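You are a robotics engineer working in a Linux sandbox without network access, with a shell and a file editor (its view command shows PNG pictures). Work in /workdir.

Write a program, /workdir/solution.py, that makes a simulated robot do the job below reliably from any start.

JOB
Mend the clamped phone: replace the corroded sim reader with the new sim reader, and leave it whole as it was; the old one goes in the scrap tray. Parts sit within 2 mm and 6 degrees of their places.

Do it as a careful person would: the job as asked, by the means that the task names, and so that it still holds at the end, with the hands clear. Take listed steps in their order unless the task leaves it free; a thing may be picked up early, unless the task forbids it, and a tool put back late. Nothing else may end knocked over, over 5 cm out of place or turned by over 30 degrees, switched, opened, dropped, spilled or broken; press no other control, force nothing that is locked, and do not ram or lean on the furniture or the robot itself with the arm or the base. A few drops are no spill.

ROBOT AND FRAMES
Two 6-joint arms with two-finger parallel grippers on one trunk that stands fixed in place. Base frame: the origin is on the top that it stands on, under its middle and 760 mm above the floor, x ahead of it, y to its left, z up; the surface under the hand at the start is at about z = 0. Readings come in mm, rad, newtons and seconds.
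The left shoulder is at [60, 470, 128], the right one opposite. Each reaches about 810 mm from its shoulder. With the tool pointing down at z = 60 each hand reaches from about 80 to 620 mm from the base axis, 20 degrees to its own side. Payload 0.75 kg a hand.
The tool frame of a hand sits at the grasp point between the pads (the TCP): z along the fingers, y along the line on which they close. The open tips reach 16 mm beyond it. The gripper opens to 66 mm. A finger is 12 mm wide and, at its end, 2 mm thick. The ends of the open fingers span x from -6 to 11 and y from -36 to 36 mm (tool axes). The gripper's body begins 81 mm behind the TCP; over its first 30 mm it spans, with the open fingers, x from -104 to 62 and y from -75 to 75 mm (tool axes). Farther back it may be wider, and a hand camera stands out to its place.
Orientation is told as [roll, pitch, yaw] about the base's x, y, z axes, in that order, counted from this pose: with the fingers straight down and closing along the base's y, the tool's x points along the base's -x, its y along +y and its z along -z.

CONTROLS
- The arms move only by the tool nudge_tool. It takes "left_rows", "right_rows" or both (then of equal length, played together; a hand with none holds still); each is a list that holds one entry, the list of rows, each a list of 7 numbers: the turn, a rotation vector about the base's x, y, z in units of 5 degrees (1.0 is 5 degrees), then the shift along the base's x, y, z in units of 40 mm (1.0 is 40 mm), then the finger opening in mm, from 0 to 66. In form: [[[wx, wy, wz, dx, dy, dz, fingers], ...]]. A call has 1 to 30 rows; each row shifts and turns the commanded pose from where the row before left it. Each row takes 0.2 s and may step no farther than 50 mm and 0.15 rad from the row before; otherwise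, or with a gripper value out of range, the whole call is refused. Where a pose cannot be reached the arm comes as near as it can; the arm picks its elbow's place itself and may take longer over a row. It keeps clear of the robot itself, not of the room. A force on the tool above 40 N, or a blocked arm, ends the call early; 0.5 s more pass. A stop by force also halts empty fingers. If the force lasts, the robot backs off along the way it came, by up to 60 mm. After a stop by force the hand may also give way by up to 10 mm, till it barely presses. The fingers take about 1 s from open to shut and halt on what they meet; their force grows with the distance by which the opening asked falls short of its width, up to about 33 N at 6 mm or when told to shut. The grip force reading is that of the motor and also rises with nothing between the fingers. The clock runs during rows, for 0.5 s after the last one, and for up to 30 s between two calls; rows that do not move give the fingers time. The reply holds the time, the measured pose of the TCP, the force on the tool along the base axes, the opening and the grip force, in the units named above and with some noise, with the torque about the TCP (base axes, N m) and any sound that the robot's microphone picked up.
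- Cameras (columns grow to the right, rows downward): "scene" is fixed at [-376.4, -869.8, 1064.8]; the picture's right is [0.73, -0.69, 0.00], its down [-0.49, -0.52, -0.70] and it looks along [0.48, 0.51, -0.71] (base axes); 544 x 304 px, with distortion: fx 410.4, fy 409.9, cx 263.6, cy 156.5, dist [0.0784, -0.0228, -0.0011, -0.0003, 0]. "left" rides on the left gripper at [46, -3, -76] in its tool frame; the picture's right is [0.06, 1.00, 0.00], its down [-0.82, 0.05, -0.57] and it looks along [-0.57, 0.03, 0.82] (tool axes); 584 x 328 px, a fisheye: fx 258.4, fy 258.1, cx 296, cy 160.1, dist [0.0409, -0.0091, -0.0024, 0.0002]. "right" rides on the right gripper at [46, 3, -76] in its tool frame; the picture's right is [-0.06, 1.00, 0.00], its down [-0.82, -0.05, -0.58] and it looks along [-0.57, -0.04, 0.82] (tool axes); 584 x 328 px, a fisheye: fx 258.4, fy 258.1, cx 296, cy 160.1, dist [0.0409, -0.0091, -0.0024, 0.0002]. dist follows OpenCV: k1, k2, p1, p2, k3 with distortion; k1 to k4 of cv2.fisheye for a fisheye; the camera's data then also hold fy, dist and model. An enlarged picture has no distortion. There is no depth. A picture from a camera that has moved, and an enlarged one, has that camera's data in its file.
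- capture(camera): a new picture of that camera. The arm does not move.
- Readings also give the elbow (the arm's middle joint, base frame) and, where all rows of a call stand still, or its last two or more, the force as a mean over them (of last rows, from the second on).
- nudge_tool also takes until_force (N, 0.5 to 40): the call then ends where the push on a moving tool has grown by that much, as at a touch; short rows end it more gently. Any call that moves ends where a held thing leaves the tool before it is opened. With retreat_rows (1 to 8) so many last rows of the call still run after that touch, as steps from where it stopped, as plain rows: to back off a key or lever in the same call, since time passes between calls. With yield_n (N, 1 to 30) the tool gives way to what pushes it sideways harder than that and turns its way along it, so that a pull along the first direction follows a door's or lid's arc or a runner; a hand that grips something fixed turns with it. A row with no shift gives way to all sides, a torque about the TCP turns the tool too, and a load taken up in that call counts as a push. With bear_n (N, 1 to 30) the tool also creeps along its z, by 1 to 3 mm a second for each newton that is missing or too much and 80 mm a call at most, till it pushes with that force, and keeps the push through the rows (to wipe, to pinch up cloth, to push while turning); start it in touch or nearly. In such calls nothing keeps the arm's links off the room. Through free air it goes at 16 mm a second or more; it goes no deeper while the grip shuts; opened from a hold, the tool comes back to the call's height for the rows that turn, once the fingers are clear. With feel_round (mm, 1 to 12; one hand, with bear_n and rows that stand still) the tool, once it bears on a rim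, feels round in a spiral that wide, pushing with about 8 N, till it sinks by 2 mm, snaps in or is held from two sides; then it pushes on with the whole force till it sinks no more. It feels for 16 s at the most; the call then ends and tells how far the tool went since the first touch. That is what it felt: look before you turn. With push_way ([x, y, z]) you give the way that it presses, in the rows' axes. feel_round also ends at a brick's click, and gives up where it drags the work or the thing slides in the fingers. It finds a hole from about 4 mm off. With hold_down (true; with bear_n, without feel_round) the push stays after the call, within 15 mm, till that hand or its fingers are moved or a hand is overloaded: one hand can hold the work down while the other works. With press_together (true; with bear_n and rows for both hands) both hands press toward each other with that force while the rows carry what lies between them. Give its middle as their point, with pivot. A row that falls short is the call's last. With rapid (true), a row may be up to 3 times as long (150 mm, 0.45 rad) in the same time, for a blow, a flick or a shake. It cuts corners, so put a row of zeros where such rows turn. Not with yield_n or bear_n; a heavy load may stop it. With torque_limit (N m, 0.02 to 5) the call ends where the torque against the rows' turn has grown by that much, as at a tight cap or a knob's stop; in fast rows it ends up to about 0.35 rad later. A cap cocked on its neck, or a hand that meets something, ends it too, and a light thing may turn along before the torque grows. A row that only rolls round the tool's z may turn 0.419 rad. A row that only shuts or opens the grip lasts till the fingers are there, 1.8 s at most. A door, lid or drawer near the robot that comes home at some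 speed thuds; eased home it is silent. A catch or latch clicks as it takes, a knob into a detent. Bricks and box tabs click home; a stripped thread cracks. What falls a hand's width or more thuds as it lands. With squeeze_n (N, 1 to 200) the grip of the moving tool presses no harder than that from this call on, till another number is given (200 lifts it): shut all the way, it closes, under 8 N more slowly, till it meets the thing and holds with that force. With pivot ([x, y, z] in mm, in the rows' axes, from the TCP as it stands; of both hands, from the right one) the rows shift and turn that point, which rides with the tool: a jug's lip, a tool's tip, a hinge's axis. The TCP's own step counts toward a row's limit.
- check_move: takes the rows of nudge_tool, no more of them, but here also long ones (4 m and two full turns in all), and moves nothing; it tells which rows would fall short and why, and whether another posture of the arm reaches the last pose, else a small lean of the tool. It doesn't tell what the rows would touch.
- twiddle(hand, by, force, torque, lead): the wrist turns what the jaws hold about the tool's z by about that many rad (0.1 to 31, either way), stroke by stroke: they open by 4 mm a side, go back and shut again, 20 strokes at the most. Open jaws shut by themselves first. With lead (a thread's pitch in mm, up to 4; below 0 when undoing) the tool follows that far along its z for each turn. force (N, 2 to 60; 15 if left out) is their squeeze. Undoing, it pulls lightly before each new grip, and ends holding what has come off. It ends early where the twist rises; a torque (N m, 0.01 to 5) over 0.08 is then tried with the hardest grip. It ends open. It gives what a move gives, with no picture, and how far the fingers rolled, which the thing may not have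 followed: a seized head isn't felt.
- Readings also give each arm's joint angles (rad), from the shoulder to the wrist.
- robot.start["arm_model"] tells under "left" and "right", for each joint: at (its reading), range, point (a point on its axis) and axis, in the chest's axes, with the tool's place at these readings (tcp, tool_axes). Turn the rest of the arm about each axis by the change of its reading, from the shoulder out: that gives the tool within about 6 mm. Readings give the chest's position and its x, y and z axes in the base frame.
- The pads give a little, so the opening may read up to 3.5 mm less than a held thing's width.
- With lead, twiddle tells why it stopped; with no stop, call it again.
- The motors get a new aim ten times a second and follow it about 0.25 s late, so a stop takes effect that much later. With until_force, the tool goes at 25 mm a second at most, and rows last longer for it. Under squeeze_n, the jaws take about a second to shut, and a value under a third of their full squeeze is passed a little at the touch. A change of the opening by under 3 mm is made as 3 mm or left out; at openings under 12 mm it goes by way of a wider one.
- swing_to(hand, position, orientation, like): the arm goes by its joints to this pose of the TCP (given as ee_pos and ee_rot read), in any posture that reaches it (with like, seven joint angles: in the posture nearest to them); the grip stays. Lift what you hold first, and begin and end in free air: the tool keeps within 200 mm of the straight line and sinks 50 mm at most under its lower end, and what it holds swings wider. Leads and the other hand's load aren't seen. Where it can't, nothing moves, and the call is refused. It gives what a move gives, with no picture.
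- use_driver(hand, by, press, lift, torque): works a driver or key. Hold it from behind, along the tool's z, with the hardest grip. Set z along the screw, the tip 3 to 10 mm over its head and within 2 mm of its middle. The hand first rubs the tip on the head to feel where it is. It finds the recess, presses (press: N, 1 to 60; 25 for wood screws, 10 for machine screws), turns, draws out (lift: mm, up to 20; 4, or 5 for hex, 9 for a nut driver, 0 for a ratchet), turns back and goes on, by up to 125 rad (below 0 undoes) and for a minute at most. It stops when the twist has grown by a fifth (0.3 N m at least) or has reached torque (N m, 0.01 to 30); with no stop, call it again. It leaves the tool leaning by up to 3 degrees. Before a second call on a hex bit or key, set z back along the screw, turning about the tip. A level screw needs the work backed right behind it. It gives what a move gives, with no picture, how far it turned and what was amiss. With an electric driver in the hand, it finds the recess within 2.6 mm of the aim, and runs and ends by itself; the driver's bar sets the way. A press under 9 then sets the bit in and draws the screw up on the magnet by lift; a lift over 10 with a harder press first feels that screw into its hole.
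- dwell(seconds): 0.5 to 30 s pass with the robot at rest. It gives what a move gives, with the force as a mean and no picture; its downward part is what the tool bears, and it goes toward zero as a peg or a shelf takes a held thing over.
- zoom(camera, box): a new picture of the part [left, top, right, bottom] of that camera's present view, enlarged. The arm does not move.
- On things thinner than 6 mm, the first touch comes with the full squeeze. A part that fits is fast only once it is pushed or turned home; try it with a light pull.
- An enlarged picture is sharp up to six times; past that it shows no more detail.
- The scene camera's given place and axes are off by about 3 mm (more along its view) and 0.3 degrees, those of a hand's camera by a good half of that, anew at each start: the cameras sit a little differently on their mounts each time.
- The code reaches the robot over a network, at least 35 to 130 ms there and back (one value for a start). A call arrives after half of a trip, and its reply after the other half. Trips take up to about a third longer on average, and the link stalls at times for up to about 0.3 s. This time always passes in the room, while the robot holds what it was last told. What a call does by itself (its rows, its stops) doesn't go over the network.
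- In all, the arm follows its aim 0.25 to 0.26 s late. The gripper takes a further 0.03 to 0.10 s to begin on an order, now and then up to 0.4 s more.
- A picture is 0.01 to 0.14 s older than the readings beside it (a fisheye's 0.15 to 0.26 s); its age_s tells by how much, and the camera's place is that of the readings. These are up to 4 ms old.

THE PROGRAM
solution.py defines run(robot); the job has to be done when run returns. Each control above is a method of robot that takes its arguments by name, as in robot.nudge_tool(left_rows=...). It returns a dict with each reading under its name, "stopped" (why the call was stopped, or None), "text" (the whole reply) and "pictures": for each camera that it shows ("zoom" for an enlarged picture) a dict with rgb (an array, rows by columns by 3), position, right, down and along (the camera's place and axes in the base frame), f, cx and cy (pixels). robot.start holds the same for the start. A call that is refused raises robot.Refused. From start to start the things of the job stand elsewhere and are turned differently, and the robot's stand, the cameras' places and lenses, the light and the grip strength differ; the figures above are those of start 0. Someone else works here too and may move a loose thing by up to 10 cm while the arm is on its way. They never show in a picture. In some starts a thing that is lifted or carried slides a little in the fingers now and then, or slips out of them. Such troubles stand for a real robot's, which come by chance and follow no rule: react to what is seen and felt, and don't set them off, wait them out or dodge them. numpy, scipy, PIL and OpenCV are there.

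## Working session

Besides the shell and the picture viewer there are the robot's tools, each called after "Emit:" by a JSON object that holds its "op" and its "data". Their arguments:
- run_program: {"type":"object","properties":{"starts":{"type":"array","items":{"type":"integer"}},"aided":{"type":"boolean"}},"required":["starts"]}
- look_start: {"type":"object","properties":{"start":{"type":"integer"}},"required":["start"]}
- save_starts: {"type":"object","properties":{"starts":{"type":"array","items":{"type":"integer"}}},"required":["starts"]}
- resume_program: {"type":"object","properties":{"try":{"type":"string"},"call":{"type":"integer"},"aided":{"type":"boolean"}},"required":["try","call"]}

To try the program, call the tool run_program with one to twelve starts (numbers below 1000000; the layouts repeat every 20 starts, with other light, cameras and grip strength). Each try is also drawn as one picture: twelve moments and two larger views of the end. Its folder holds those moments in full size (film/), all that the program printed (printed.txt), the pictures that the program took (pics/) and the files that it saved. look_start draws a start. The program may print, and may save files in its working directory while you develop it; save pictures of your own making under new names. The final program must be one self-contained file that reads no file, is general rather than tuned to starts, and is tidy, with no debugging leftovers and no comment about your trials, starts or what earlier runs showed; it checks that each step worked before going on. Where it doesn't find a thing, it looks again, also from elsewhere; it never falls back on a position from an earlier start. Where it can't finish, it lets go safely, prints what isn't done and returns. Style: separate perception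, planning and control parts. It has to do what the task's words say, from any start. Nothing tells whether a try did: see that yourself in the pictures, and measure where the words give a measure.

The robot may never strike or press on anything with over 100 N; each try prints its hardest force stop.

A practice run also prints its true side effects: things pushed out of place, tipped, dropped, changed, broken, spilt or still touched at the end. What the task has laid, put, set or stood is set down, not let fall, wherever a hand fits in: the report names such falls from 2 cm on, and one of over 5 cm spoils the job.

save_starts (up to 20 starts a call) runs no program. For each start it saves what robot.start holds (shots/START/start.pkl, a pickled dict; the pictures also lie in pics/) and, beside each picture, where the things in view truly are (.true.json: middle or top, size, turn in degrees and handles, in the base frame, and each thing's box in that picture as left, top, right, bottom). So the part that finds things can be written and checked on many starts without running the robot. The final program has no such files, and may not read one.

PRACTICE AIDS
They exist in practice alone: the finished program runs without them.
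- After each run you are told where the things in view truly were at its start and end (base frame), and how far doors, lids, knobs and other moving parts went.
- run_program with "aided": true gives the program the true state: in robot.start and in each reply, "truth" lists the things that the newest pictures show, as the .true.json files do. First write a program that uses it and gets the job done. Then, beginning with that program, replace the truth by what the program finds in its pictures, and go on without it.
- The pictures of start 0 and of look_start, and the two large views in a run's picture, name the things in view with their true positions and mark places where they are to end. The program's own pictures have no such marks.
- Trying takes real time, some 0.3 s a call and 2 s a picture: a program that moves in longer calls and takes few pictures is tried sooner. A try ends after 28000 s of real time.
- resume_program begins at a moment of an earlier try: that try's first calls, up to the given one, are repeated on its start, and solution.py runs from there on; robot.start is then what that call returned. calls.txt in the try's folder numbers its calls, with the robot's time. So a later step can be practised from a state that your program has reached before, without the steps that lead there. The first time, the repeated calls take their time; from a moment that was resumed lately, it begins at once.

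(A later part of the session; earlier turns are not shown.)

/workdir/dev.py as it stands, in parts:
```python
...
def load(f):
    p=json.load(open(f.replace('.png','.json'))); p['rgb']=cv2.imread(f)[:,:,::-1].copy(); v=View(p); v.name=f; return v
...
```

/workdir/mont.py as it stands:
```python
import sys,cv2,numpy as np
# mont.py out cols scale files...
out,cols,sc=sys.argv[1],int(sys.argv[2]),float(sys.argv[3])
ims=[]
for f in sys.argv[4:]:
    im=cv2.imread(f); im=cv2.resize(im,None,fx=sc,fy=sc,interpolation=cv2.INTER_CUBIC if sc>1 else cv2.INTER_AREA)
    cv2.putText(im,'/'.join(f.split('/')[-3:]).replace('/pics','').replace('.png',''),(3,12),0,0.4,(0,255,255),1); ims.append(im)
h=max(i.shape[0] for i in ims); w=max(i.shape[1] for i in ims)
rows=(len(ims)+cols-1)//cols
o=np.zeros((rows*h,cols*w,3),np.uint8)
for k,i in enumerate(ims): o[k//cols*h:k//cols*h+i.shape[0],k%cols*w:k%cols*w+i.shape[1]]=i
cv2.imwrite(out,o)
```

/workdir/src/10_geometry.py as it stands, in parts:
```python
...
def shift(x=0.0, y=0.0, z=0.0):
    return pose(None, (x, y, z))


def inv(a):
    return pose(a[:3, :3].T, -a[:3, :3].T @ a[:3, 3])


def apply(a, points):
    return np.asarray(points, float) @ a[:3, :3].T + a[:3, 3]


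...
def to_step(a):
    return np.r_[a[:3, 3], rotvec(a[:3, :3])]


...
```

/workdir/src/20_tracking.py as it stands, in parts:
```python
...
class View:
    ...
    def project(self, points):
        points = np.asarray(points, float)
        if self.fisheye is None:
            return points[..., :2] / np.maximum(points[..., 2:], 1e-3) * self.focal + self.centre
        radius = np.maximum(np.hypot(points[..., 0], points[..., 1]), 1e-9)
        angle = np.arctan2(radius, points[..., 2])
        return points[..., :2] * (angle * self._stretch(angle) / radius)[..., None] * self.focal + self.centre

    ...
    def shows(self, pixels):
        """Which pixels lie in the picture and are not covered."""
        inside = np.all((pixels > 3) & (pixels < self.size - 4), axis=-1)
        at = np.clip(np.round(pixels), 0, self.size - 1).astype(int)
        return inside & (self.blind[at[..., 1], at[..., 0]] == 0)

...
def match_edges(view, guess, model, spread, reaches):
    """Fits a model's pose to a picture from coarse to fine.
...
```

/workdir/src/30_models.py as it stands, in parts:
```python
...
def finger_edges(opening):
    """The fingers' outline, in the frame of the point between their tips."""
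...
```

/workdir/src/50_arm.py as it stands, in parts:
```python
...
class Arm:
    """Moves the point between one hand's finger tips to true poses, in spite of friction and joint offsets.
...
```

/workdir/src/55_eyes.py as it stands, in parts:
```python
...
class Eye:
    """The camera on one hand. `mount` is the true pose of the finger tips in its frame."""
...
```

View /workdir/o.png

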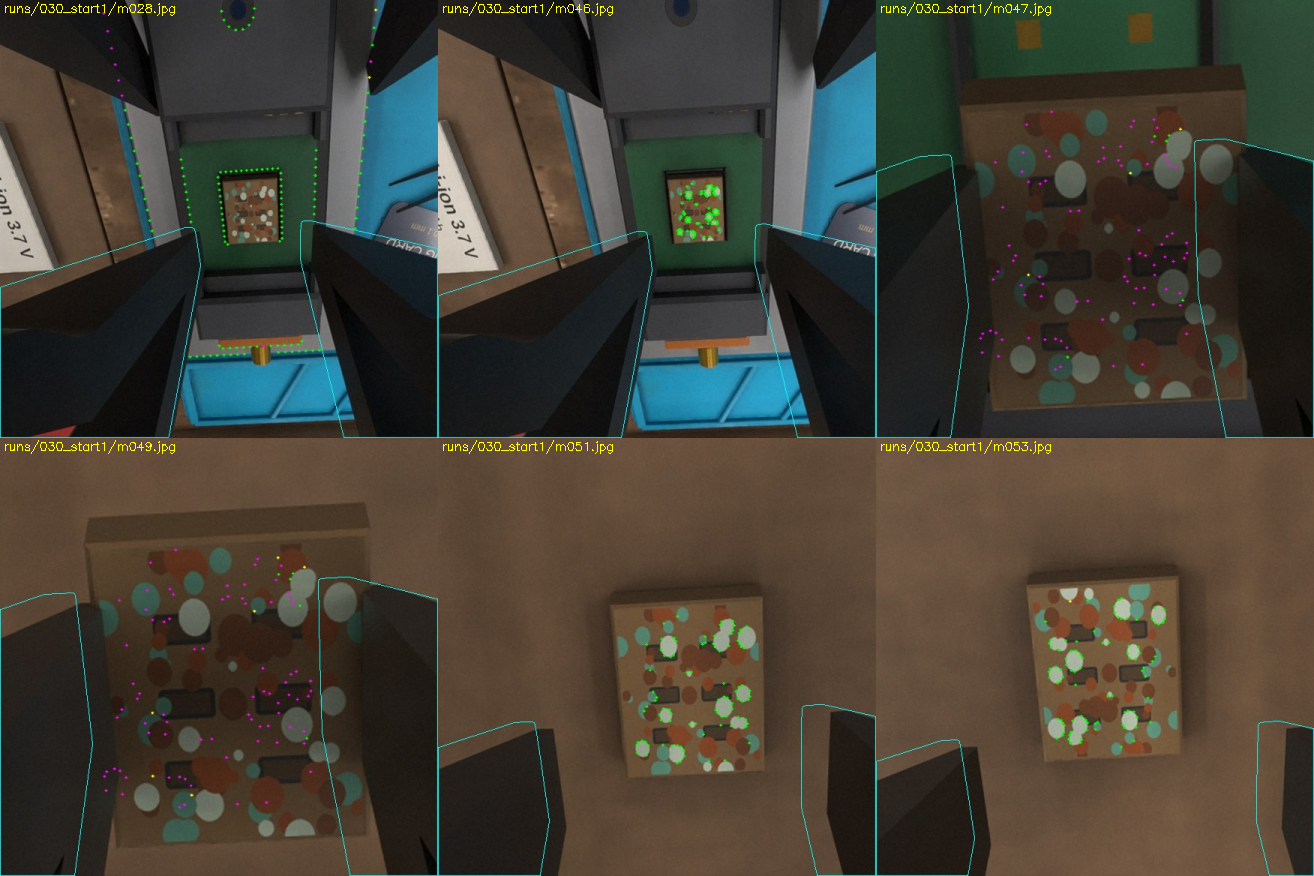

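```bash
cd /workdir && for r in runs/028_start* runs/029_start* runs/030_start*; do echo $r $(grep "^ *fingers" $r/trace.txt | tr -s ' ' | tr '\n' ' '); done; sed -n 1,60p runs/030_start1/trace.txt | cut -c1-200 | grep -v "^ *send"; ls runs/030_start1/pics | head -40 | tr '\n' ' '
```

```text
runs/028_start0 fingers right 0.96 [-3.37 -0.47 2.29] fingers left 0.93 [-1.93 1.7 -1.76]
runs/028_start1 fingers right 1.0 [ 0.59 1.97 -2.54] fingers left 0.96 [ 1.49 -0.31 1.74]
runs/028_start5 fingers right 0.96 [ 1.7 1.38 -1.81] fingers left 0.99 [ 0.98 0.67 -0.25]
runs/029_start0 fingers left 0.97 [-1.93 1.69 -1.77] fingers right 1.0 [-3.37 -0.47 2.29]
runs/029_start1 fingers left 1.0 [ 1.49 -0.3 1.69] fingers right 0.9 [ 0.6 1.97 -2.55]
runs/029_start3 fingers left 0.93 [0.36 0.28 0.75] fingers right 1.0 [-1.35 -0.71 0.03]
runs/029_start9 fingers left 0.97 [ 0.05 -0.35 0.42] fingers right 1.0 [ 2.61 0.59 -2.4 ]
runs/030_start1 fingers left 1.0 [ 1.49 -0.3 1.69] fingers right 0.51 [0. 0. 0.]
runs/030_start10 fingers left 0.94 [-2.32 -0.79 4.89] fingers right 1.0 [ 0.5 1.01 -1.3 ]
runs/030_start2 fingers left 1.0 [ 0.96 -0.01 -2.58] fingers right 1.0 [-1.66 0.91 0.41]
runs/030_start9 fingers left 0.97 [ 0.05 -0.35 0.43] fingers right 1.0 [ 2.61 0.59 -2.4 ]
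#0 run
  #0 survey_bench
    #2 find phone (left) (8,8,12,0.06,0.06,0.10)
      m001 phone 176 0.82 [10.13 -2.24 -4.64 | -2.3 -3.1 -0.4]
      m002 phone NO MATCH
      m003 phone 220 1.0 [-9.81 2.25 -4.75 | 2.2 3.5 -0.3]
      m004 phone NO MATCH
           survey [339.62   2.1 ] -89.72 [-0.   -0.34 -0.29  3.69 -1.29  0.21] <339.6 2.1 0.0 yaw -89.7 tilt 0.0>
    fingers left 1.0 [ 1.49 -0.3   1.69]
    m005 phone 249 0.95 [2.53 0.37 1.26 | -0.2 -0.6 -0.1]
         survey [336.32   1.18] -92.98 [ 0.1  -0.51  0.11  3.95 -1.07 -2.94] <335.8 0.9 0.3 yaw -93.0 tilt 0.5>
    m006 phone 294 1.0 [-0.31 0.44 0.85 | 0.5 0.0 0.0]
         survey [336.8    0.53] -92.75 [ 0.13 -0.29 -0.16  3.89 -1.01 -2.65] <336.8 0.6 0.5 yaw -92.8 tilt 0.1>
    m007 phone 267 0.96 [-0.18 0.42 -0.38 | -0.0 -0.1 0.1]
         survey [336.74   0.44] -92.67 [ 0.18 -0.27 -0.19  3.87 -0.98 -2.54] <336.9 0.5 0.0 yaw -92.6 tilt 0.1>
    #16 find phone (right) (8,8,12,0.06,0.06,0.10)
      m008 phone 242 0.84 [-3.54 1.46 7.81 | 1.9 -3.0 -0.1]
      m009 phone NO MATCH
      m010 phone 284 1.0 [3.61 -1.47 7.93 | -1.9 2.8 -0.1]
      m011 phone NO MATCH
           survey [344.22   4.76] -91.69 [ 0.19  0.36  0.32 -3.23  0.54  2.15] <344.2 4.8 0.0 yaw -91.7 tilt 0.0>
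    fingers right 0.51 [0. 0. 0.]
    m012 phone 245 0.95 [-1.30 -0.64 0.24 | -0.1 0.4 0.0]
         survey [343.55   4.22] -91.69 [ 0.17  0.31  0.42 -3.27  0.69  2.14] <343.3 4.7 0.1 yaw -91.7 tilt 0.3>
    m013 phone 293 1.0 [1.98 0.56 -0.50 | 0.2 -0.4 -0.0]
         survey [341.07   2.54] -92.02 [ 0.33 -0.34  1.5  -3.21  0.21  2.6 ] <341.2 2.1 -0.0 yaw -92.0 tilt 0.1>
    m014 phone 258 0.95 [0.18 -1.51 0.75 | -0.2 -0.2 -0.1]
         survey [342.41   2.88] -91.67 [ 0.15 -0.04  1.01 -3.17  0.33  2.06] <341.8 2.5 0.5 yaw -91.8 tilt 0.3>
    #31 find scrap tray
      m015 scrap tray 106 0.95 [0.79 -0.41 -0.70 | 0.1 0.5 0.2]
      m016 scrap tray NO MATCH
      m017 scrap tray 106 0.95 [-0.79 0.41 -0.70 | -0.1 -0.5 0.2]
      m018 scrap tray NO MATCH
  #35 lay_aside cover
    #35 take_out cover
      m019 phone 226 0.88 [-0.10 2.69 0.24 | 0.9 0.6 0.7]
           survey [343.36   1.66] -90.72 [-0.35 -0.04 -0.5   3.83 -0.87 -1.45] <343.5 1.8 0.4 yaw -90.7 tilt 0.4>
      go left ok 1 steps <343.9 39.8 20.3 yaw 89.3 tilt 44.7> [0.09 0.73 0.24 | 0.3 -0.2 0.1] [-5.8  5.4  2.4]
      m020 phone 210 0.96 [-1.32 1.50 -0.12 | -0.3 -0.0 -0.4]
           survey [344.71   2.84] -91.05 [ 0.18 -0.15  1.24 -3.19  0.32  1.49] <344.7 2.9 0.1 yaw -91.1 tilt 0.3>
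      #48 grip right cover <344.6 -3.2 29.2 yaw 88.9 tilt 0.0>
        go right ok 3 steps <344.6 -3.2 29.2 yaw 88.9 tilt 0.0> [-0.38 -0.01 0.16 | -0.0 -0.0 0.1] [-5.1 -6.7  0.2]
      !! [54 t=108] None ['heard: pop']
      #58 lift right cover
        m021 cover 118 1.0 [0.20 1.96 0.58 | -0.0 0.1 -0.3]
             tip in part [ 5.78 -1.94  4.62] [ 0.08 -0.34  0.31]
    #61 fetch cover <227.5 -119.9 0.0 yaw -91.1 tilt 0.0>
      -> right
    #61 set_down right <227.5 -119.9 0.0 yaw -91.1 tilt 0.0>
      m022 cover 117 1.0 [-0.01 0.09 0.04 | 0.5 0.0 0.0]
           tip in part [ 5.79 -1.99  4.59] [-0.42 -0.35  0.29]
000_left.json 000_left.png 000_right.json 000_right.png 000_scene.json 000_scene.png 006_left.json 006_left.png 007_zoom.json 007_zoom.png 008_zoom.json 008_zoom.png 012_zoom.json 012_zoom.png 016_zoom.json 016_zoom.png 020_zoom.json 020_zoom.png 025_right.json 025_right.png 026_zoom.json 026_zoom.png 027_zoom.json 027_zoom.png 031_zoom.json 031_zoom.png 035_zoom.json 035_zoom.png 038_zoom.json 038_zoom.png 042_right.json 042_right.png 043_zoom.json 043_zoom.png 051_zoom.json 051_zoom.png 061_zoom.json 061_zoom.png 077_zoom.json 077_zoom.png 
```

```bash
cd /workdir && cat dev.py; python3 mont.py o.png 3 0.7 runs/030_start1/pics/027_zoom.png runs/030_start1/pics/008_zoom.png runs/030_start2/pics/02[6-9]_zoom.png
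```

```text
import glob,json,pickle,os
for _f in sorted(glob.glob('/workdir/src/[0-9]*.py')): exec(compile(open(_f).read(),_f,'exec'))
np.set_printoptions(precision=2,suppress=True,linewidth=200)
def load(f):
    p=json.load(open(f.replace('.png','.json'))); p['rgb']=cv2.imread(f)[:,:,::-1].copy(); v=View(p); v.name=f; return v
def draw(v,T,model,sc=1.0,im=None):
    if im is None:
        im=v.rgb[:,:,::-1].astype(np.uint8).copy(); cs,_=cv2.findContours(v.blind,cv2.RETR_LIST,cv2.CHAIN_APPROX_SIMPLE); cv2.drawContours(im,cs,-1,(255,255,0),1)
        im=cv2.resize(im,None,fx=sc,fy=sc,interpolation=cv2.INTER_CUBIC)
    e=model(inv(T)[:3,3],True); f,n,ok,iv=find_edges(v,T,e,3); u=v.project(apply(T,e.points)); g=ok&(np.abs(((f-u)*n).sum(1))<1.5)
    for p,a,b,c in zip(u,g,ok,iv):
        if c: cv2.circle(im,tuple(int(k*16) for k in (p+.5)*sc-.5),20,(0,255,0) if a else (0,255,255) if b else (255,0,255),-1,cv2.LINE_AA,4)
    return im
def tile(ims,cols,out='pics/a.png',sc=1):
    h=max(i.shape[0] for i in ims);w=max(i.shape[1] for i in ims)
    ims=[cv2.copyMakeBorder(i,0,h-i.shape[0],0,w-i.shape[1],0) for i in ims]
    ims=list(ims)+[np.zeros_like(ims[0])]*(-len(ims)%cols)
    o=np.vstack([np.hstack(ims[i:i+cols]) for i in range(0,len(ims),cols)])
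    cv2.imwrite(out,o if sc==1 else cv2.resize(o,None,fx=sc,fy=sc,interpolation=cv2.INTER_AREA))
def on_plane_(v,C,uv,z):
    d=v.rays(uv)@C[:3,:3].T; return C[:3,3]+d*((z-C[2,3])/d[...,2])[...,None]
def bundle(vs,Ts,models,D,keys,reaches=(8,5,3,3),spread=np.array([20,20,20,.1,.1,.1])):
    """models[i](eye,fine,D) must give the same samples for nearby D (visibility from frozen D0)"""
    nk=len(keys); sc=np.array([1,1,1,.01,.01,.01])
    if callable(models): models=[models]*len(vs)
    for reach in reaches:
        obs=[]
        for v,T,m in zip(vs,Ts,models):
            eye=inv(T)[:3,3]; e=m(eye,reach<=4,D); f,n,ok,_=find_edges(v,T,e,reach)
            dP=[]
            for k in keys:
                for st in (1e-5,-1e-5,1e-8):
                    e2=m(eye,reach<=4,{**D,k:D[k]+st})
                    if len(e2)==len(e): break
                dP.append((e2.points-e.points)/st)
            obs.append((e.points[ok],np.array(dP)[:,ok],f[ok],n[ok]))
        def fn(x): return np.concatenate([((f-v.project(apply(T@from_step(x[nk+6*i:][:6]*sc),P+np.tensordot(x[:nk],dP,1))))*n).sum(1) for i,(v,T,(P,dP,f,n)) in enumerate(zip(vs,Ts,obs))])
        x=np.zeros(nk+6*len(vs)); cnt=np.cumsum([0]+[len(o[0]) for o in obs]); pr=np.r_[np.full(nk,1e-3),np.tile(.25*(sc/spread)**2,len(vs))]
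        for it in range(6):
            r=fn(x); J=np.zeros((len(r),len(x)))
            for k in range(nk): e=np.zeros(len(x)); e[k]=1e-3; J[:,k]=(fn(x+e)-r)/1e-3
            for k in range(6):
                e=np.zeros(len(x)); e[nk+k::6]=1e-3; d=(fn(x+e)-r)/1e-3
                for i in range(len(vs)): J[cnt[i]:cnt[i+1],nk+6*i+k]=d[cnt[i]:cnt[i+1]]
            w=1/(1+(r/max(reach/4,.6))**2); H=J.T@(J*w[:,None])+np.diag(pr); x=x-np.linalg.solve(H,J.T@(w*r)+pr*x)
        for k,d in zip(keys,x): D[k]=float(D[k]+d)
        Ts=[T@from_step(x[nk+6*i:][:6]*sc) for i,T in enumerate(Ts)]
    sd=np.sqrt(np.diag(np.linalg.inv(H)))*0.4
    print(', '.join('%s=%.2f(%.2f)'%(k,D[k],s) for k,s in zip(keys,sd)),'med res %.3f'%np.median(np.abs(r)))
    return Ts
def scatter(x,y,title='',w=420,h=320,c=None,lines=False):
    im=np.full((h,w,3),255,np.uint8); x=np.asarray(x,float); y=np.asarray(y,float)
    x0,x1,y0,y1=x.min(),x.max()+1e-9,y.min(),y.max()+1e-9
    U=lambda a,b:(int(30+(a-x0)/(x1-x0)*(w-40)),int(h-20-(b-y0)/(y1-y0)*(h-40)))
    cv2.line(im,U(x0,0),U(x1,0),(200,200,200)); cv2.line(im,U(0,y0),U(0,y1),(200,200,200))
    for i,(a,b) in enumerate(zip(x,y)):
        cv2.circle(im,U(a,b),2,(200,0,0) if c is None or not c[i] else (0,0,220),-1)
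        if lines and i: cv2.line(im,U(x[i-1],y[i-1]),U(a,b),(150,150,150))
    cv2.putText(im,'%s x[%.2f,%.2f] y[%.2f,%.2f]'%(title,x0,x1,y0,y1),(2,12),0,.4,(0,0,0)); return im
def ortho(v,T,z,xr,yr,ppm=8,grid=10):
    xs=np.arange(xr[0],xr[1],1/ppm); ys=np.arange(yr[1],yr[0],-1/ppm); X,Y=np.meshgrid(xs,ys)
    im=v.colours(v.project(apply(T,np.dstack([X,Y,X*0+z]))))[:,:,::-1]; im=np.clip(255*(im/255)**.7,0,255).astype(np.uint8).copy()
    for x in range(int(np.ceil(xr[0]/grid))*grid,int(xr[1]),grid):
        u=int((x-xr[0])*ppm); cv2.putText(im,str(x),(u-8,10),0,.35,(255,255,255))
        for y in range(int(np.ceil(yr[0]/grid))*grid,int(yr[1]),grid):
            w=int((yr[1]-y)*ppm); cv2.drawMarker(im,(u,w),(0,0,255),0,5); cv2.putText(im,str(y),(0,w+4),0,.35,(255,255,255))
    return im
```

View /workdir/o.png

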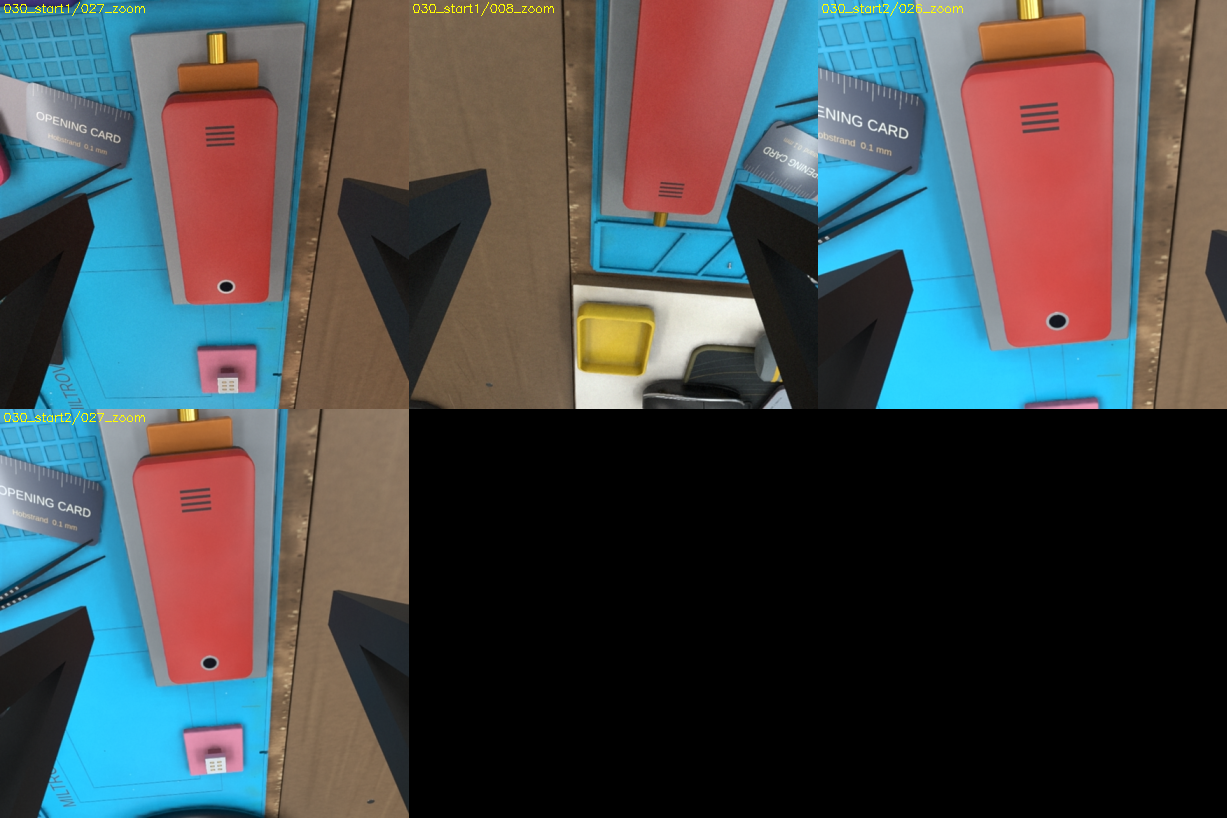

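```bash
cd /workdir && cat > f1.py <<'E'
from dev import *
import time
for r in sorted(glob.glob('runs/030_start*')+glob.glob('runs/029_start*')):
    log=pickle.load(open(r+'/log.pkl','rb'))
    pics=sorted(glob.glob(r+'/pics/*_zoom.png'))
    zs=[(i,l) for i,l in enumerate(log) if l[0]=='zoom']
    st=pickle.load(open('shots/%s/start.pkl'%r.split('start')[1],'rb'))
    for (i,l),p in list(zip(zs,pics))[:11]:
        side=l[1]['camera']
        class R: start=st
        arm=Arm(R,side); eye=Eye(arm)
        v=load(p); edges=finger_edges(arm.width)
        u=v.project(apply(eye.read_mount,edges.points))
        if v.shows(u).mean()<.95: continue
        t=time.time()
        m0=match_edges(v,eye.read_mount,lambda e,f:edges,[2,2,2,.002,.002,.002],(36,28,20,12,8,4,3))
        ms=[match_edges(v,eye.read_mount@shift(*b),lambda e,f:edges,[3,3,3,.002,.002,.002],(16,12,8,4,3)) for b in 3*np.vstack([np.zeros(3),np.eye(3),-np.eye(3)])]
        b=max(ms,key=lambda m:m.worth)
        f=lambda m:'%.2f %s'%(m.share,to_step(inv(eye.read_mount)@m.pose)[:3])
        print(r[5:],side,os.path.basename(p)[:3],f(m0),'|',f(b),[round(m.share,1) for m in ms],round(time.time()-t,2))
E
python3 f1.py 2>&1 | cut -c1-170
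```

```text
029_start0 left 008 0.97 [-1.93  1.69 -1.77] | 0.97 [-1.93  1.69 -1.77] [np.float64(1.0), np.float64(0.3), np.float64(1.0), np.float64(1.0), np.float64(1.0), np.float64(0
029_start0 left 012 0.99 [-1.91  1.67 -1.85] | 0.99 [-1.91  1.67 -1.85] [np.float64(1.0), np.float64(1.0), np.float64(1.0), np.float64(1.0), np.float64(1.0), np.float64(0
029_start0 right 027 1.00 [-3.37 -0.47  2.29] | 1.00 [-3.37 -0.47  2.3 ] [np.float64(1.0), np.float64(0.3), np.float64(0.4), np.float64(1.0), np.float64(1.0), np.float64(
029_start0 right 031 1.00 [-3.34 -0.48  2.29] | 1.00 [-3.34 -0.48  2.3 ] [np.float64(1.0), np.float64(0.3), np.float64(1.0), np.float64(1.0), np.float64(1.0), np.float64(
029_start1 left 008 1.00 [ 1.49 -0.3   1.69] | 1.00 [ 1.49 -0.3   1.7 ] [np.float64(1.0), np.float64(1.0), np.float64(1.0), np.float64(1.0), np.float64(1.0), np.float64(1
029_start1 left 012 1.00 [ 1.49 -0.33  1.61] | 1.00 [ 1.49 -0.33  1.61] [np.float64(1.0), np.float64(1.0), np.float64(1.0), np.float64(1.0), np.float64(1.0), np.float64(1
029_start1 left 020 0.96 [ 1.49 -0.31  1.68] | 0.96 [ 1.49 -0.31  1.68] [np.float64(1.0), np.float64(1.0), np.float64(1.0), np.float64(1.0), np.float64(1.0), np.float64(1
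029_start1 right 027 0.90 [ 0.6   1.97 -2.55] | 0.90 [ 0.6   1.97 -2.55] [np.float64(0.5), np.float64(0.9), np.float64(0.9), np.float64(0.5), np.float64(0.5), np.float64(
029_start1 right 031 1.00 [ 0.62  1.96 -2.57] | 1.00 [ 0.63  1.96 -2.58] [np.float64(1.0), np.float64(1.0), np.float64(1.0), np.float64(1.0), np.float64(1.0), np.float64(
029_start3 left 008 0.93 [0.36 0.28 0.75] | 0.93 [0.36 0.28 0.75] [np.float64(0.9), np.float64(0.9), np.float64(0.9), np.float64(0.9), np.float64(0.9), np.float64(0.9), n
029_start3 left 012 1.00 [0.39 0.24 0.72] | 1.00 [0.39 0.24 0.72] [np.float64(1.0), np.float64(1.0), np.float64(1.0), np.float64(1.0), np.float64(1.0), np.float64(1.0), n
029_start3 left 020 0.91 [0.37 0.26 0.79] | 0.91 [0.37 0.26 0.8 ] [np.float64(0.9), np.float64(0.9), np.float64(0.9), np.float64(0.9), np.float64(0.9), np.float64(0.9), n
029_start3 right 027 1.00 [-1.35 -0.71  0.03] | 1.00 [-1.35 -0.71  0.03] [np.float64(1.0), np.float64(1.0), np.float64(0.5), np.float64(1.0), np.float64(1.0), np.float64(
029_start3 right 031 1.00 [-1.32 -0.68 -0.02] | 1.00 [-1.33 -0.68 -0.01] [np.float64(1.0), np.float64(1.0), np.float64(1.0), np.float64(1.0), np.float64(1.0), np.float64(
029_start9 left 008 0.97 [ 0.05 -0.35  0.42] | 0.97 [ 0.05 -0.35  0.42] [np.float64(1.0), np.float64(1.0), np.float64(1.0), np.float64(1.0), np.float64(1.0), np.float64(1
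029_start9 left 012 1.00 [ 0.1  -0.4   0.36] | 1.00 [ 0.1  -0.4   0.36] [np.float64(1.0), np.float64(1.0), np.float64(1.0), np.float64(1.0), np.float64(1.0), np.float64(1
029_start9 right 029 1.00 [ 2.61  0.59 -2.4 ] | 1.00 [ 2.61  0.59 -2.4 ] [np.float64(1.0), np.float64(1.0), np.float64(1.0), np.float64(1.0), np.float64(1.0), np.float64(
029_start9 right 033 0.99 [ 2.62  0.6  -2.39] | 0.99 [ 2.62  0.6  -2.41] [np.float64(1.0), np.float64(1.0), np.float64(1.0), np.float64(1.0), np.float64(1.0), np.float64(
029_start9 right 041 0.97 [ 2.63  0.58 -2.43] | 0.97 [ 2.63  0.58 -2.44] [np.float64(1.0), np.float64(1.0), np.float64(1.0), np.float64(1.0), np.float64(1.0), np.float64(
030_start1 left 008 1.00 [ 1.49 -0.3   1.69] | 1.00 [ 1.49 -0.3   1.7 ] [np.float64(1.0), np.float64(1.0), np.float64(1.0), np.float64(1.0), np.float64(1.0), np.float64(1
030_start1 left 012 1.00 [ 1.49 -0.33  1.57] | 1.00 [ 1.49 -0.33  1.57] [np.float64(1.0), np.float64(1.0), np.float64(1.0), np.float64(1.0), np.float64(1.0), np.float64(1
030_start1 left 020 0.97 [ 1.49 -0.32  1.67] | 0.97 [ 1.49 -0.32  1.67] [np.float64(1.0), np.float64(1.0), np.float64(1.0), np.float64(1.0), np.float64(1.0), np.float64(1
030_start1 right 027 0.51 [-0.78 -0.34  3.58] | 0.91 [ 0.59  1.97 -2.56] [np.float64(0.5), np.float64(0.9), np.float64(0.9), np.float64(0.5), np.float64(0.5), np.float64(
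030_start1 right 031 1.00 [ 0.63  1.97 -2.59] | 1.00 [ 0.63  1.97 -2.6 ] [np.float64(1.0), np.float64(1.0), np.float64(1.0), np.float64(1.0), np.float64(1.0), np.float64(
030_start10 left 008 0.94 [-2.32 -0.79  4.89] | 0.94 [-2.33 -0.79  4.9 ] [np.float64(0.9), np.float64(0.5), np.float64(0.5), np.float64(0.9), np.float64(0.9), np.float64(
030_start10 left 012 1.00 [-2.29 -0.81  4.88] | 1.00 [-2.3  -0.81  4.91] [np.float64(1.0), np.float64(1.0), np.float64(0.6), np.float64(1.0), np.float64(1.0), np.float64(
030_start10 left 020 0.97 [-2.32 -0.81  4.89] | 0.97 [-2.33 -0.81  4.91] [np.float64(1.0), np.float64(0.4), np.float64(0.6), np.float64(1.0), np.float64(1.0), np.float64(
030_start10 right 027 1.00 [ 0.5   1.01 -1.3 ] | 1.00 [ 0.5   1.01 -1.3 ] [np.float64(1.0), np.float64(1.0), np.float64(1.0), np.float64(1.0), np.float64(1.0), np.float64
030_start10 right 031 1.00 [ 0.53  1.05 -1.21] | 1.00 [ 0.53  1.05 -1.21] [np.float64(1.0), np.float64(1.0), np.float64(1.0), np.float64(1.0), np.float64(1.0), np.float64
030_start10 right 038 0.94 [ 0.49  1.02 -1.33] | 0.96 [ 0.5   1.02 -1.34] [np.float64(0.9), np.float64(0.9), np.float64(0.9), np.float64(0.9), np.float64(0.9), np.float64
030_start2 left 008 1.00 [ 0.96 -0.01 -2.58] | 1.00 [ 0.96 -0.01 -2.59] [np.float64(1.0), np.float64(1.0), np.float64(1.0), np.float64(1.0), np.float64(1.0), np.float64(0
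030_start2 left 012 0.99 [ 0.97 -0.04 -2.62] | 0.99 [ 0.98 -0.04 -2.64] [np.float64(1.0), np.float64(1.0), np.float64(1.0), np.float64(1.0), np.float64(1.0), np.float64(1
030_start2 right 027 1.00 [-1.66  0.91  0.41] | 1.00 [-1.66  0.91  0.41] [np.float64(1.0), np.float64(1.0), np.float64(1.0), np.float64(1.0), np.float64(1.0), np.float64(
030_start2 right 031 1.00 [-1.61  0.93  0.35] | 1.00 [-1.61  0.93  0.36] [np.float64(1.0), np.float64(0.3), np.float64(1.0), np.float64(1.0), np.float64(1.0), np.float64(
030_start9 left 008 0.97 [ 0.05 -0.35  0.43] | 0.97 [ 0.05 -0.35  0.43] [np.float64(1.0), np.float64(1.0), np.float64(1.0), np.float64(1.0), np.float64(1.0), np.float64(1
030_start9 left 012 1.00 [ 0.1  -0.38  0.34] | 1.00 [ 0.09 -0.38  0.34] [np.float64(1.0), np.float64(1.0), np.float64(1.0), np.float64(1.0), np.float64(1.0), np.float64(1
030_start9 right 029 1.00 [ 2.61  0.59 -2.4 ] | 1.00 [ 2.61  0.59 -2.4 ] [np.float64(1.0), np.float64(1.0), np.float64(1.0), np.float64(1.0), np.float64(1.0), np.float64(
030_start9 right 033 0.99 [ 2.65  0.58 -2.42] | 0.99 [ 2.65  0.58 -2.44] [np.float64(1.0), np.float64(1.0), np.float64(1.0), np.float64(1.0), np.float64(1.0), np.float64(
030_start9 right 041 0.99 [ 2.63  0.58 -2.42] | 0.99 [ 2.63  0.58 -2.43] [np.float64(1.0), np.float64(1.0), np.float64(1.0), np.float64(1.0), np.float64(1.0), np.float64(
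```

```bash
cd /workdir && for r in runs/028_start* runs/029_start* runs/030_start{2,9,10}; do echo "== $r"; grep -h "^Setback" $r/trace.txt | cut -c1-90 | uniq -c; done; for s in 2 9 10; do echo "== $s"; grep -h "seat error\|^ *sink\|FAILED\|#[0-9]* fit\|press_home\|heard\|tip in part" runs/030_start$s/trace.txt | sed -n '/fit new/,$p' | sed 's/^ *//; s/  */ /g; s/ F \[.*//' | cut -c1-100 | grep -v "tip in" ; done
```

```text
== runs/028_start0
      1 Setback: the right arm was stopped: stopped in row 3 (right hand): the held thing left the
      1 Setback: the phone is not where it was.
== runs/028_start1
      1 Setback: the right arm was stopped: stopped in row 22 (right hand): the held thing left th
== runs/028_start5
      1 Setback: the phone is not where it was.
== runs/029_start0
      1 Setback: the cover is not where it was.
      1 Setback: the cover is not in its seat.
== runs/029_start1
      1 Setback: the right arm was stopped: stopped in row 8 (right hand): the arm was blocked; th
      1 Setback: the battery is not where it was.
      1 Setback: the phone is not where it was.
      6 Setback: the cover is not in its seat.
      1 Setback: the cover has slid in the fingers.
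== runs/029_start3
      7 Setback: the phone is not where it was.
== runs/029_start9
      1 Setback: the battery is not in its seat.
      1 Setback: the phone is not where it was.
      2 Setback: the cover is not in its seat.
      5 Setback: the phone is not where it was.
== runs/030_start2
== runs/030_start9
      1 Setback: the battery is not where it was.
== runs/030_start10
      1 Setback: the battery is not where it was.
== 2
#130 fit new SIM reader
sink 3.18 went [-0.64 -0.41 -2.78 | 0.3 0.2 -0.2] to [343.79 4.15 27.33]
sink 2.4 went [0.19 -0.10 -0.10 | 0.0 0.0 -0.0] to [343.99 4.05 27.23]
seat error new SIM reader [0.19 0.30 1.54 | -0.1 0.9 -0.1]
#163 press_home left new SIM reader
!! [168 t=354] None ['heard: snap']
seat error new SIM reader [-0.07 -0.05 0.77 | 0.2 1.3 0.1]
#174 fit battery
sink 6.73 went [0.65 0.92 -4.98 | -0.3 0.2 -0.1] to [344.75 1.41 36.49]
sink 4.89 went [0.41 0.36 -2.79 | -0.1 -0.0 -0.0] to [344.84 0.25 36.69]
sink 5.5 went [-0.02 0.69 -3.99 | -0.0 0.1 -0.0] to [344.82 0.94 32.71]
seat error battery [-0.12 0.36 -0.18 | 0.2 -0.3 0.1]
#212 press_home right battery
seat error battery [-0.43 0.37 0.15 | 0.5 -0.4 -0.1]
#221 fit cover
sink 7.77 went [0.21 0.27 -7.05 | -0.5 0.4 0.1] to [345.48 3.83 35.92]
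sink 8.34 went [0.43 -0.49 -7.58 | -0.6 0.2 -0.0] to [345.58 2.82 36.1 ]
sink 7.77 went [0.06 1.29 -6.16 | -0.4 0.2 -0.1] to [345.64 4.11 29.94]
!! [256 t=568] None ['heard: snap']
seat error cover [-0.46 -0.06 -0.59 | 0.4 -0.3 0.0]
#262 press_home right cover
seat error cover [-0.38 -0.15 -0.20 | 0.2 -0.6 -0.1]
== 9
#134 fit new SIM reader
sink 7.8 went [0.27 1.12 -6.71 | 0.8 0.5 -0.2] to [241.62 42.14 1.52]
sink 3.24 went [0.74 -0.77 -2.96 | -0.6 0.2 -0.1] to [342.69 -43.61 27.84]
sink 2.5 went [1.10 -1.24 -1.19 | -0.2 0.1 0.1] to [342.59 -43.44 28.67]
sink 3.79 went [0.10 0.00 -0.40 | 0.0 0.0 0.0] to [342.02 -42.93 30.46]
sink 5.39 went [0.65 -0.50 -2.87 | -0.4 0.2 -0.1] to [342.67 -43.43 27.59]
!! [193 t=396] None ['heard: snap']
!! [194 t=399] None ['heard: pop']
seat error new SIM reader [0.06 0.20 1.51 | 0.5 -0.8 -0.3]
#198 press_home right new SIM reader
!! [203 t=420] None ['heard: snap']
seat error new SIM reader [-0.07 -0.01 0.35 | 0.6 -0.8 -0.1]
#208 fit battery
#214 fit battery
sink 5.11 went [0.19 -0.54 -4.26 | -0.6 0.4 -0.1] to [341.66 -42.37 35.48]
sink 4.25 went [0.20 0.00 -0.10 | 0.0 0.0 -0.0] to [341.86 -42.37 35.38]
seat error battery [-1.15 0.70 1.71 | 0.1 3.6 -0.4]
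#255 press_home right battery
seat error battery [-0.20 0.35 -0.41 | 0.7 -0.2 0.2]
#266 fit cover
sink 8.68 went [0.66 -0.78 -9.93 | -1.1 0.6 0.0] to [342.51 -42.17 34.3 ]
sink 5.75 went [0.28 0.01 -3.98 | -0.3 0.1 0.0] to [342.78 -42.16 30.32]
seat error cover [-0.30 -0.03 0.69 | 0.4 -0.3 0.0]
#300 press_home right cover
!! [305 t=653] None ['heard: snap']
seat error cover [-0.13 -0.03 -0.07 | 0.2 -0.4 0.0]
== 10
#129 fit new SIM reader
sink 2.53 went [-0.61 -0.27 -0.59 | 0.1 -0.0 -0.1] to [298.63 3.81 29.51]
sink 3.94 went [0.17 -0.53 -1.60 | 0.2 0.1 0.0] to [298.8 3.27 27.91]
!! [161 t=336] None ['heard: snap']
seat error new SIM reader [0.10 0.04 0.08 | 0.2 0.8 -0.1]
#167 press_home left new SIM reader
seat error new SIM reader [0.07 0.01 0.14 | 0.1 0.8 -0.1]
#177 fit battery
#183 fit battery
sink 5.03 went [-0.01 0.75 -3.39 | -0.3 0.4 0.1] to [299.07 1.57 35.76]
sink 5.04 went [0.29 0.42 -3.71 | -0.3 0.1 -0.0] to [299.36 1.99 32.05]
seat error battery [-0.83 0.01 -0.42 | 0.5 -0.1 -0.0]
#223 press_home right battery
seat error battery [-0.80 0.01 -0.38 | 0.7 -0.2 -0.1]
#233 fit cover
sink 8.9 went [0.41 -0.01 -9.00 | -0.8 0.4 -0.0] to [300.67 5.55 34.45]
sink 8.53 went [0.14 -0.66 -5.73 | -0.6 0.2 -0.0] to [300.59 4.78 37.33]
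sink 9.8 went [0.02 0.85 -8.31 | -0.5 0.3 -0.1] to [300.6 5.63 29.03]
!! [263 t=558] None ['heard: snap']
seat error cover [-0.32 0.01 -0.70 | 0.1 -0.0 -0.0]
#269 press_home right cover
seat error cover [-0.47 -0.12 -0.38 | 0.1 -0.5 -0.1]
```

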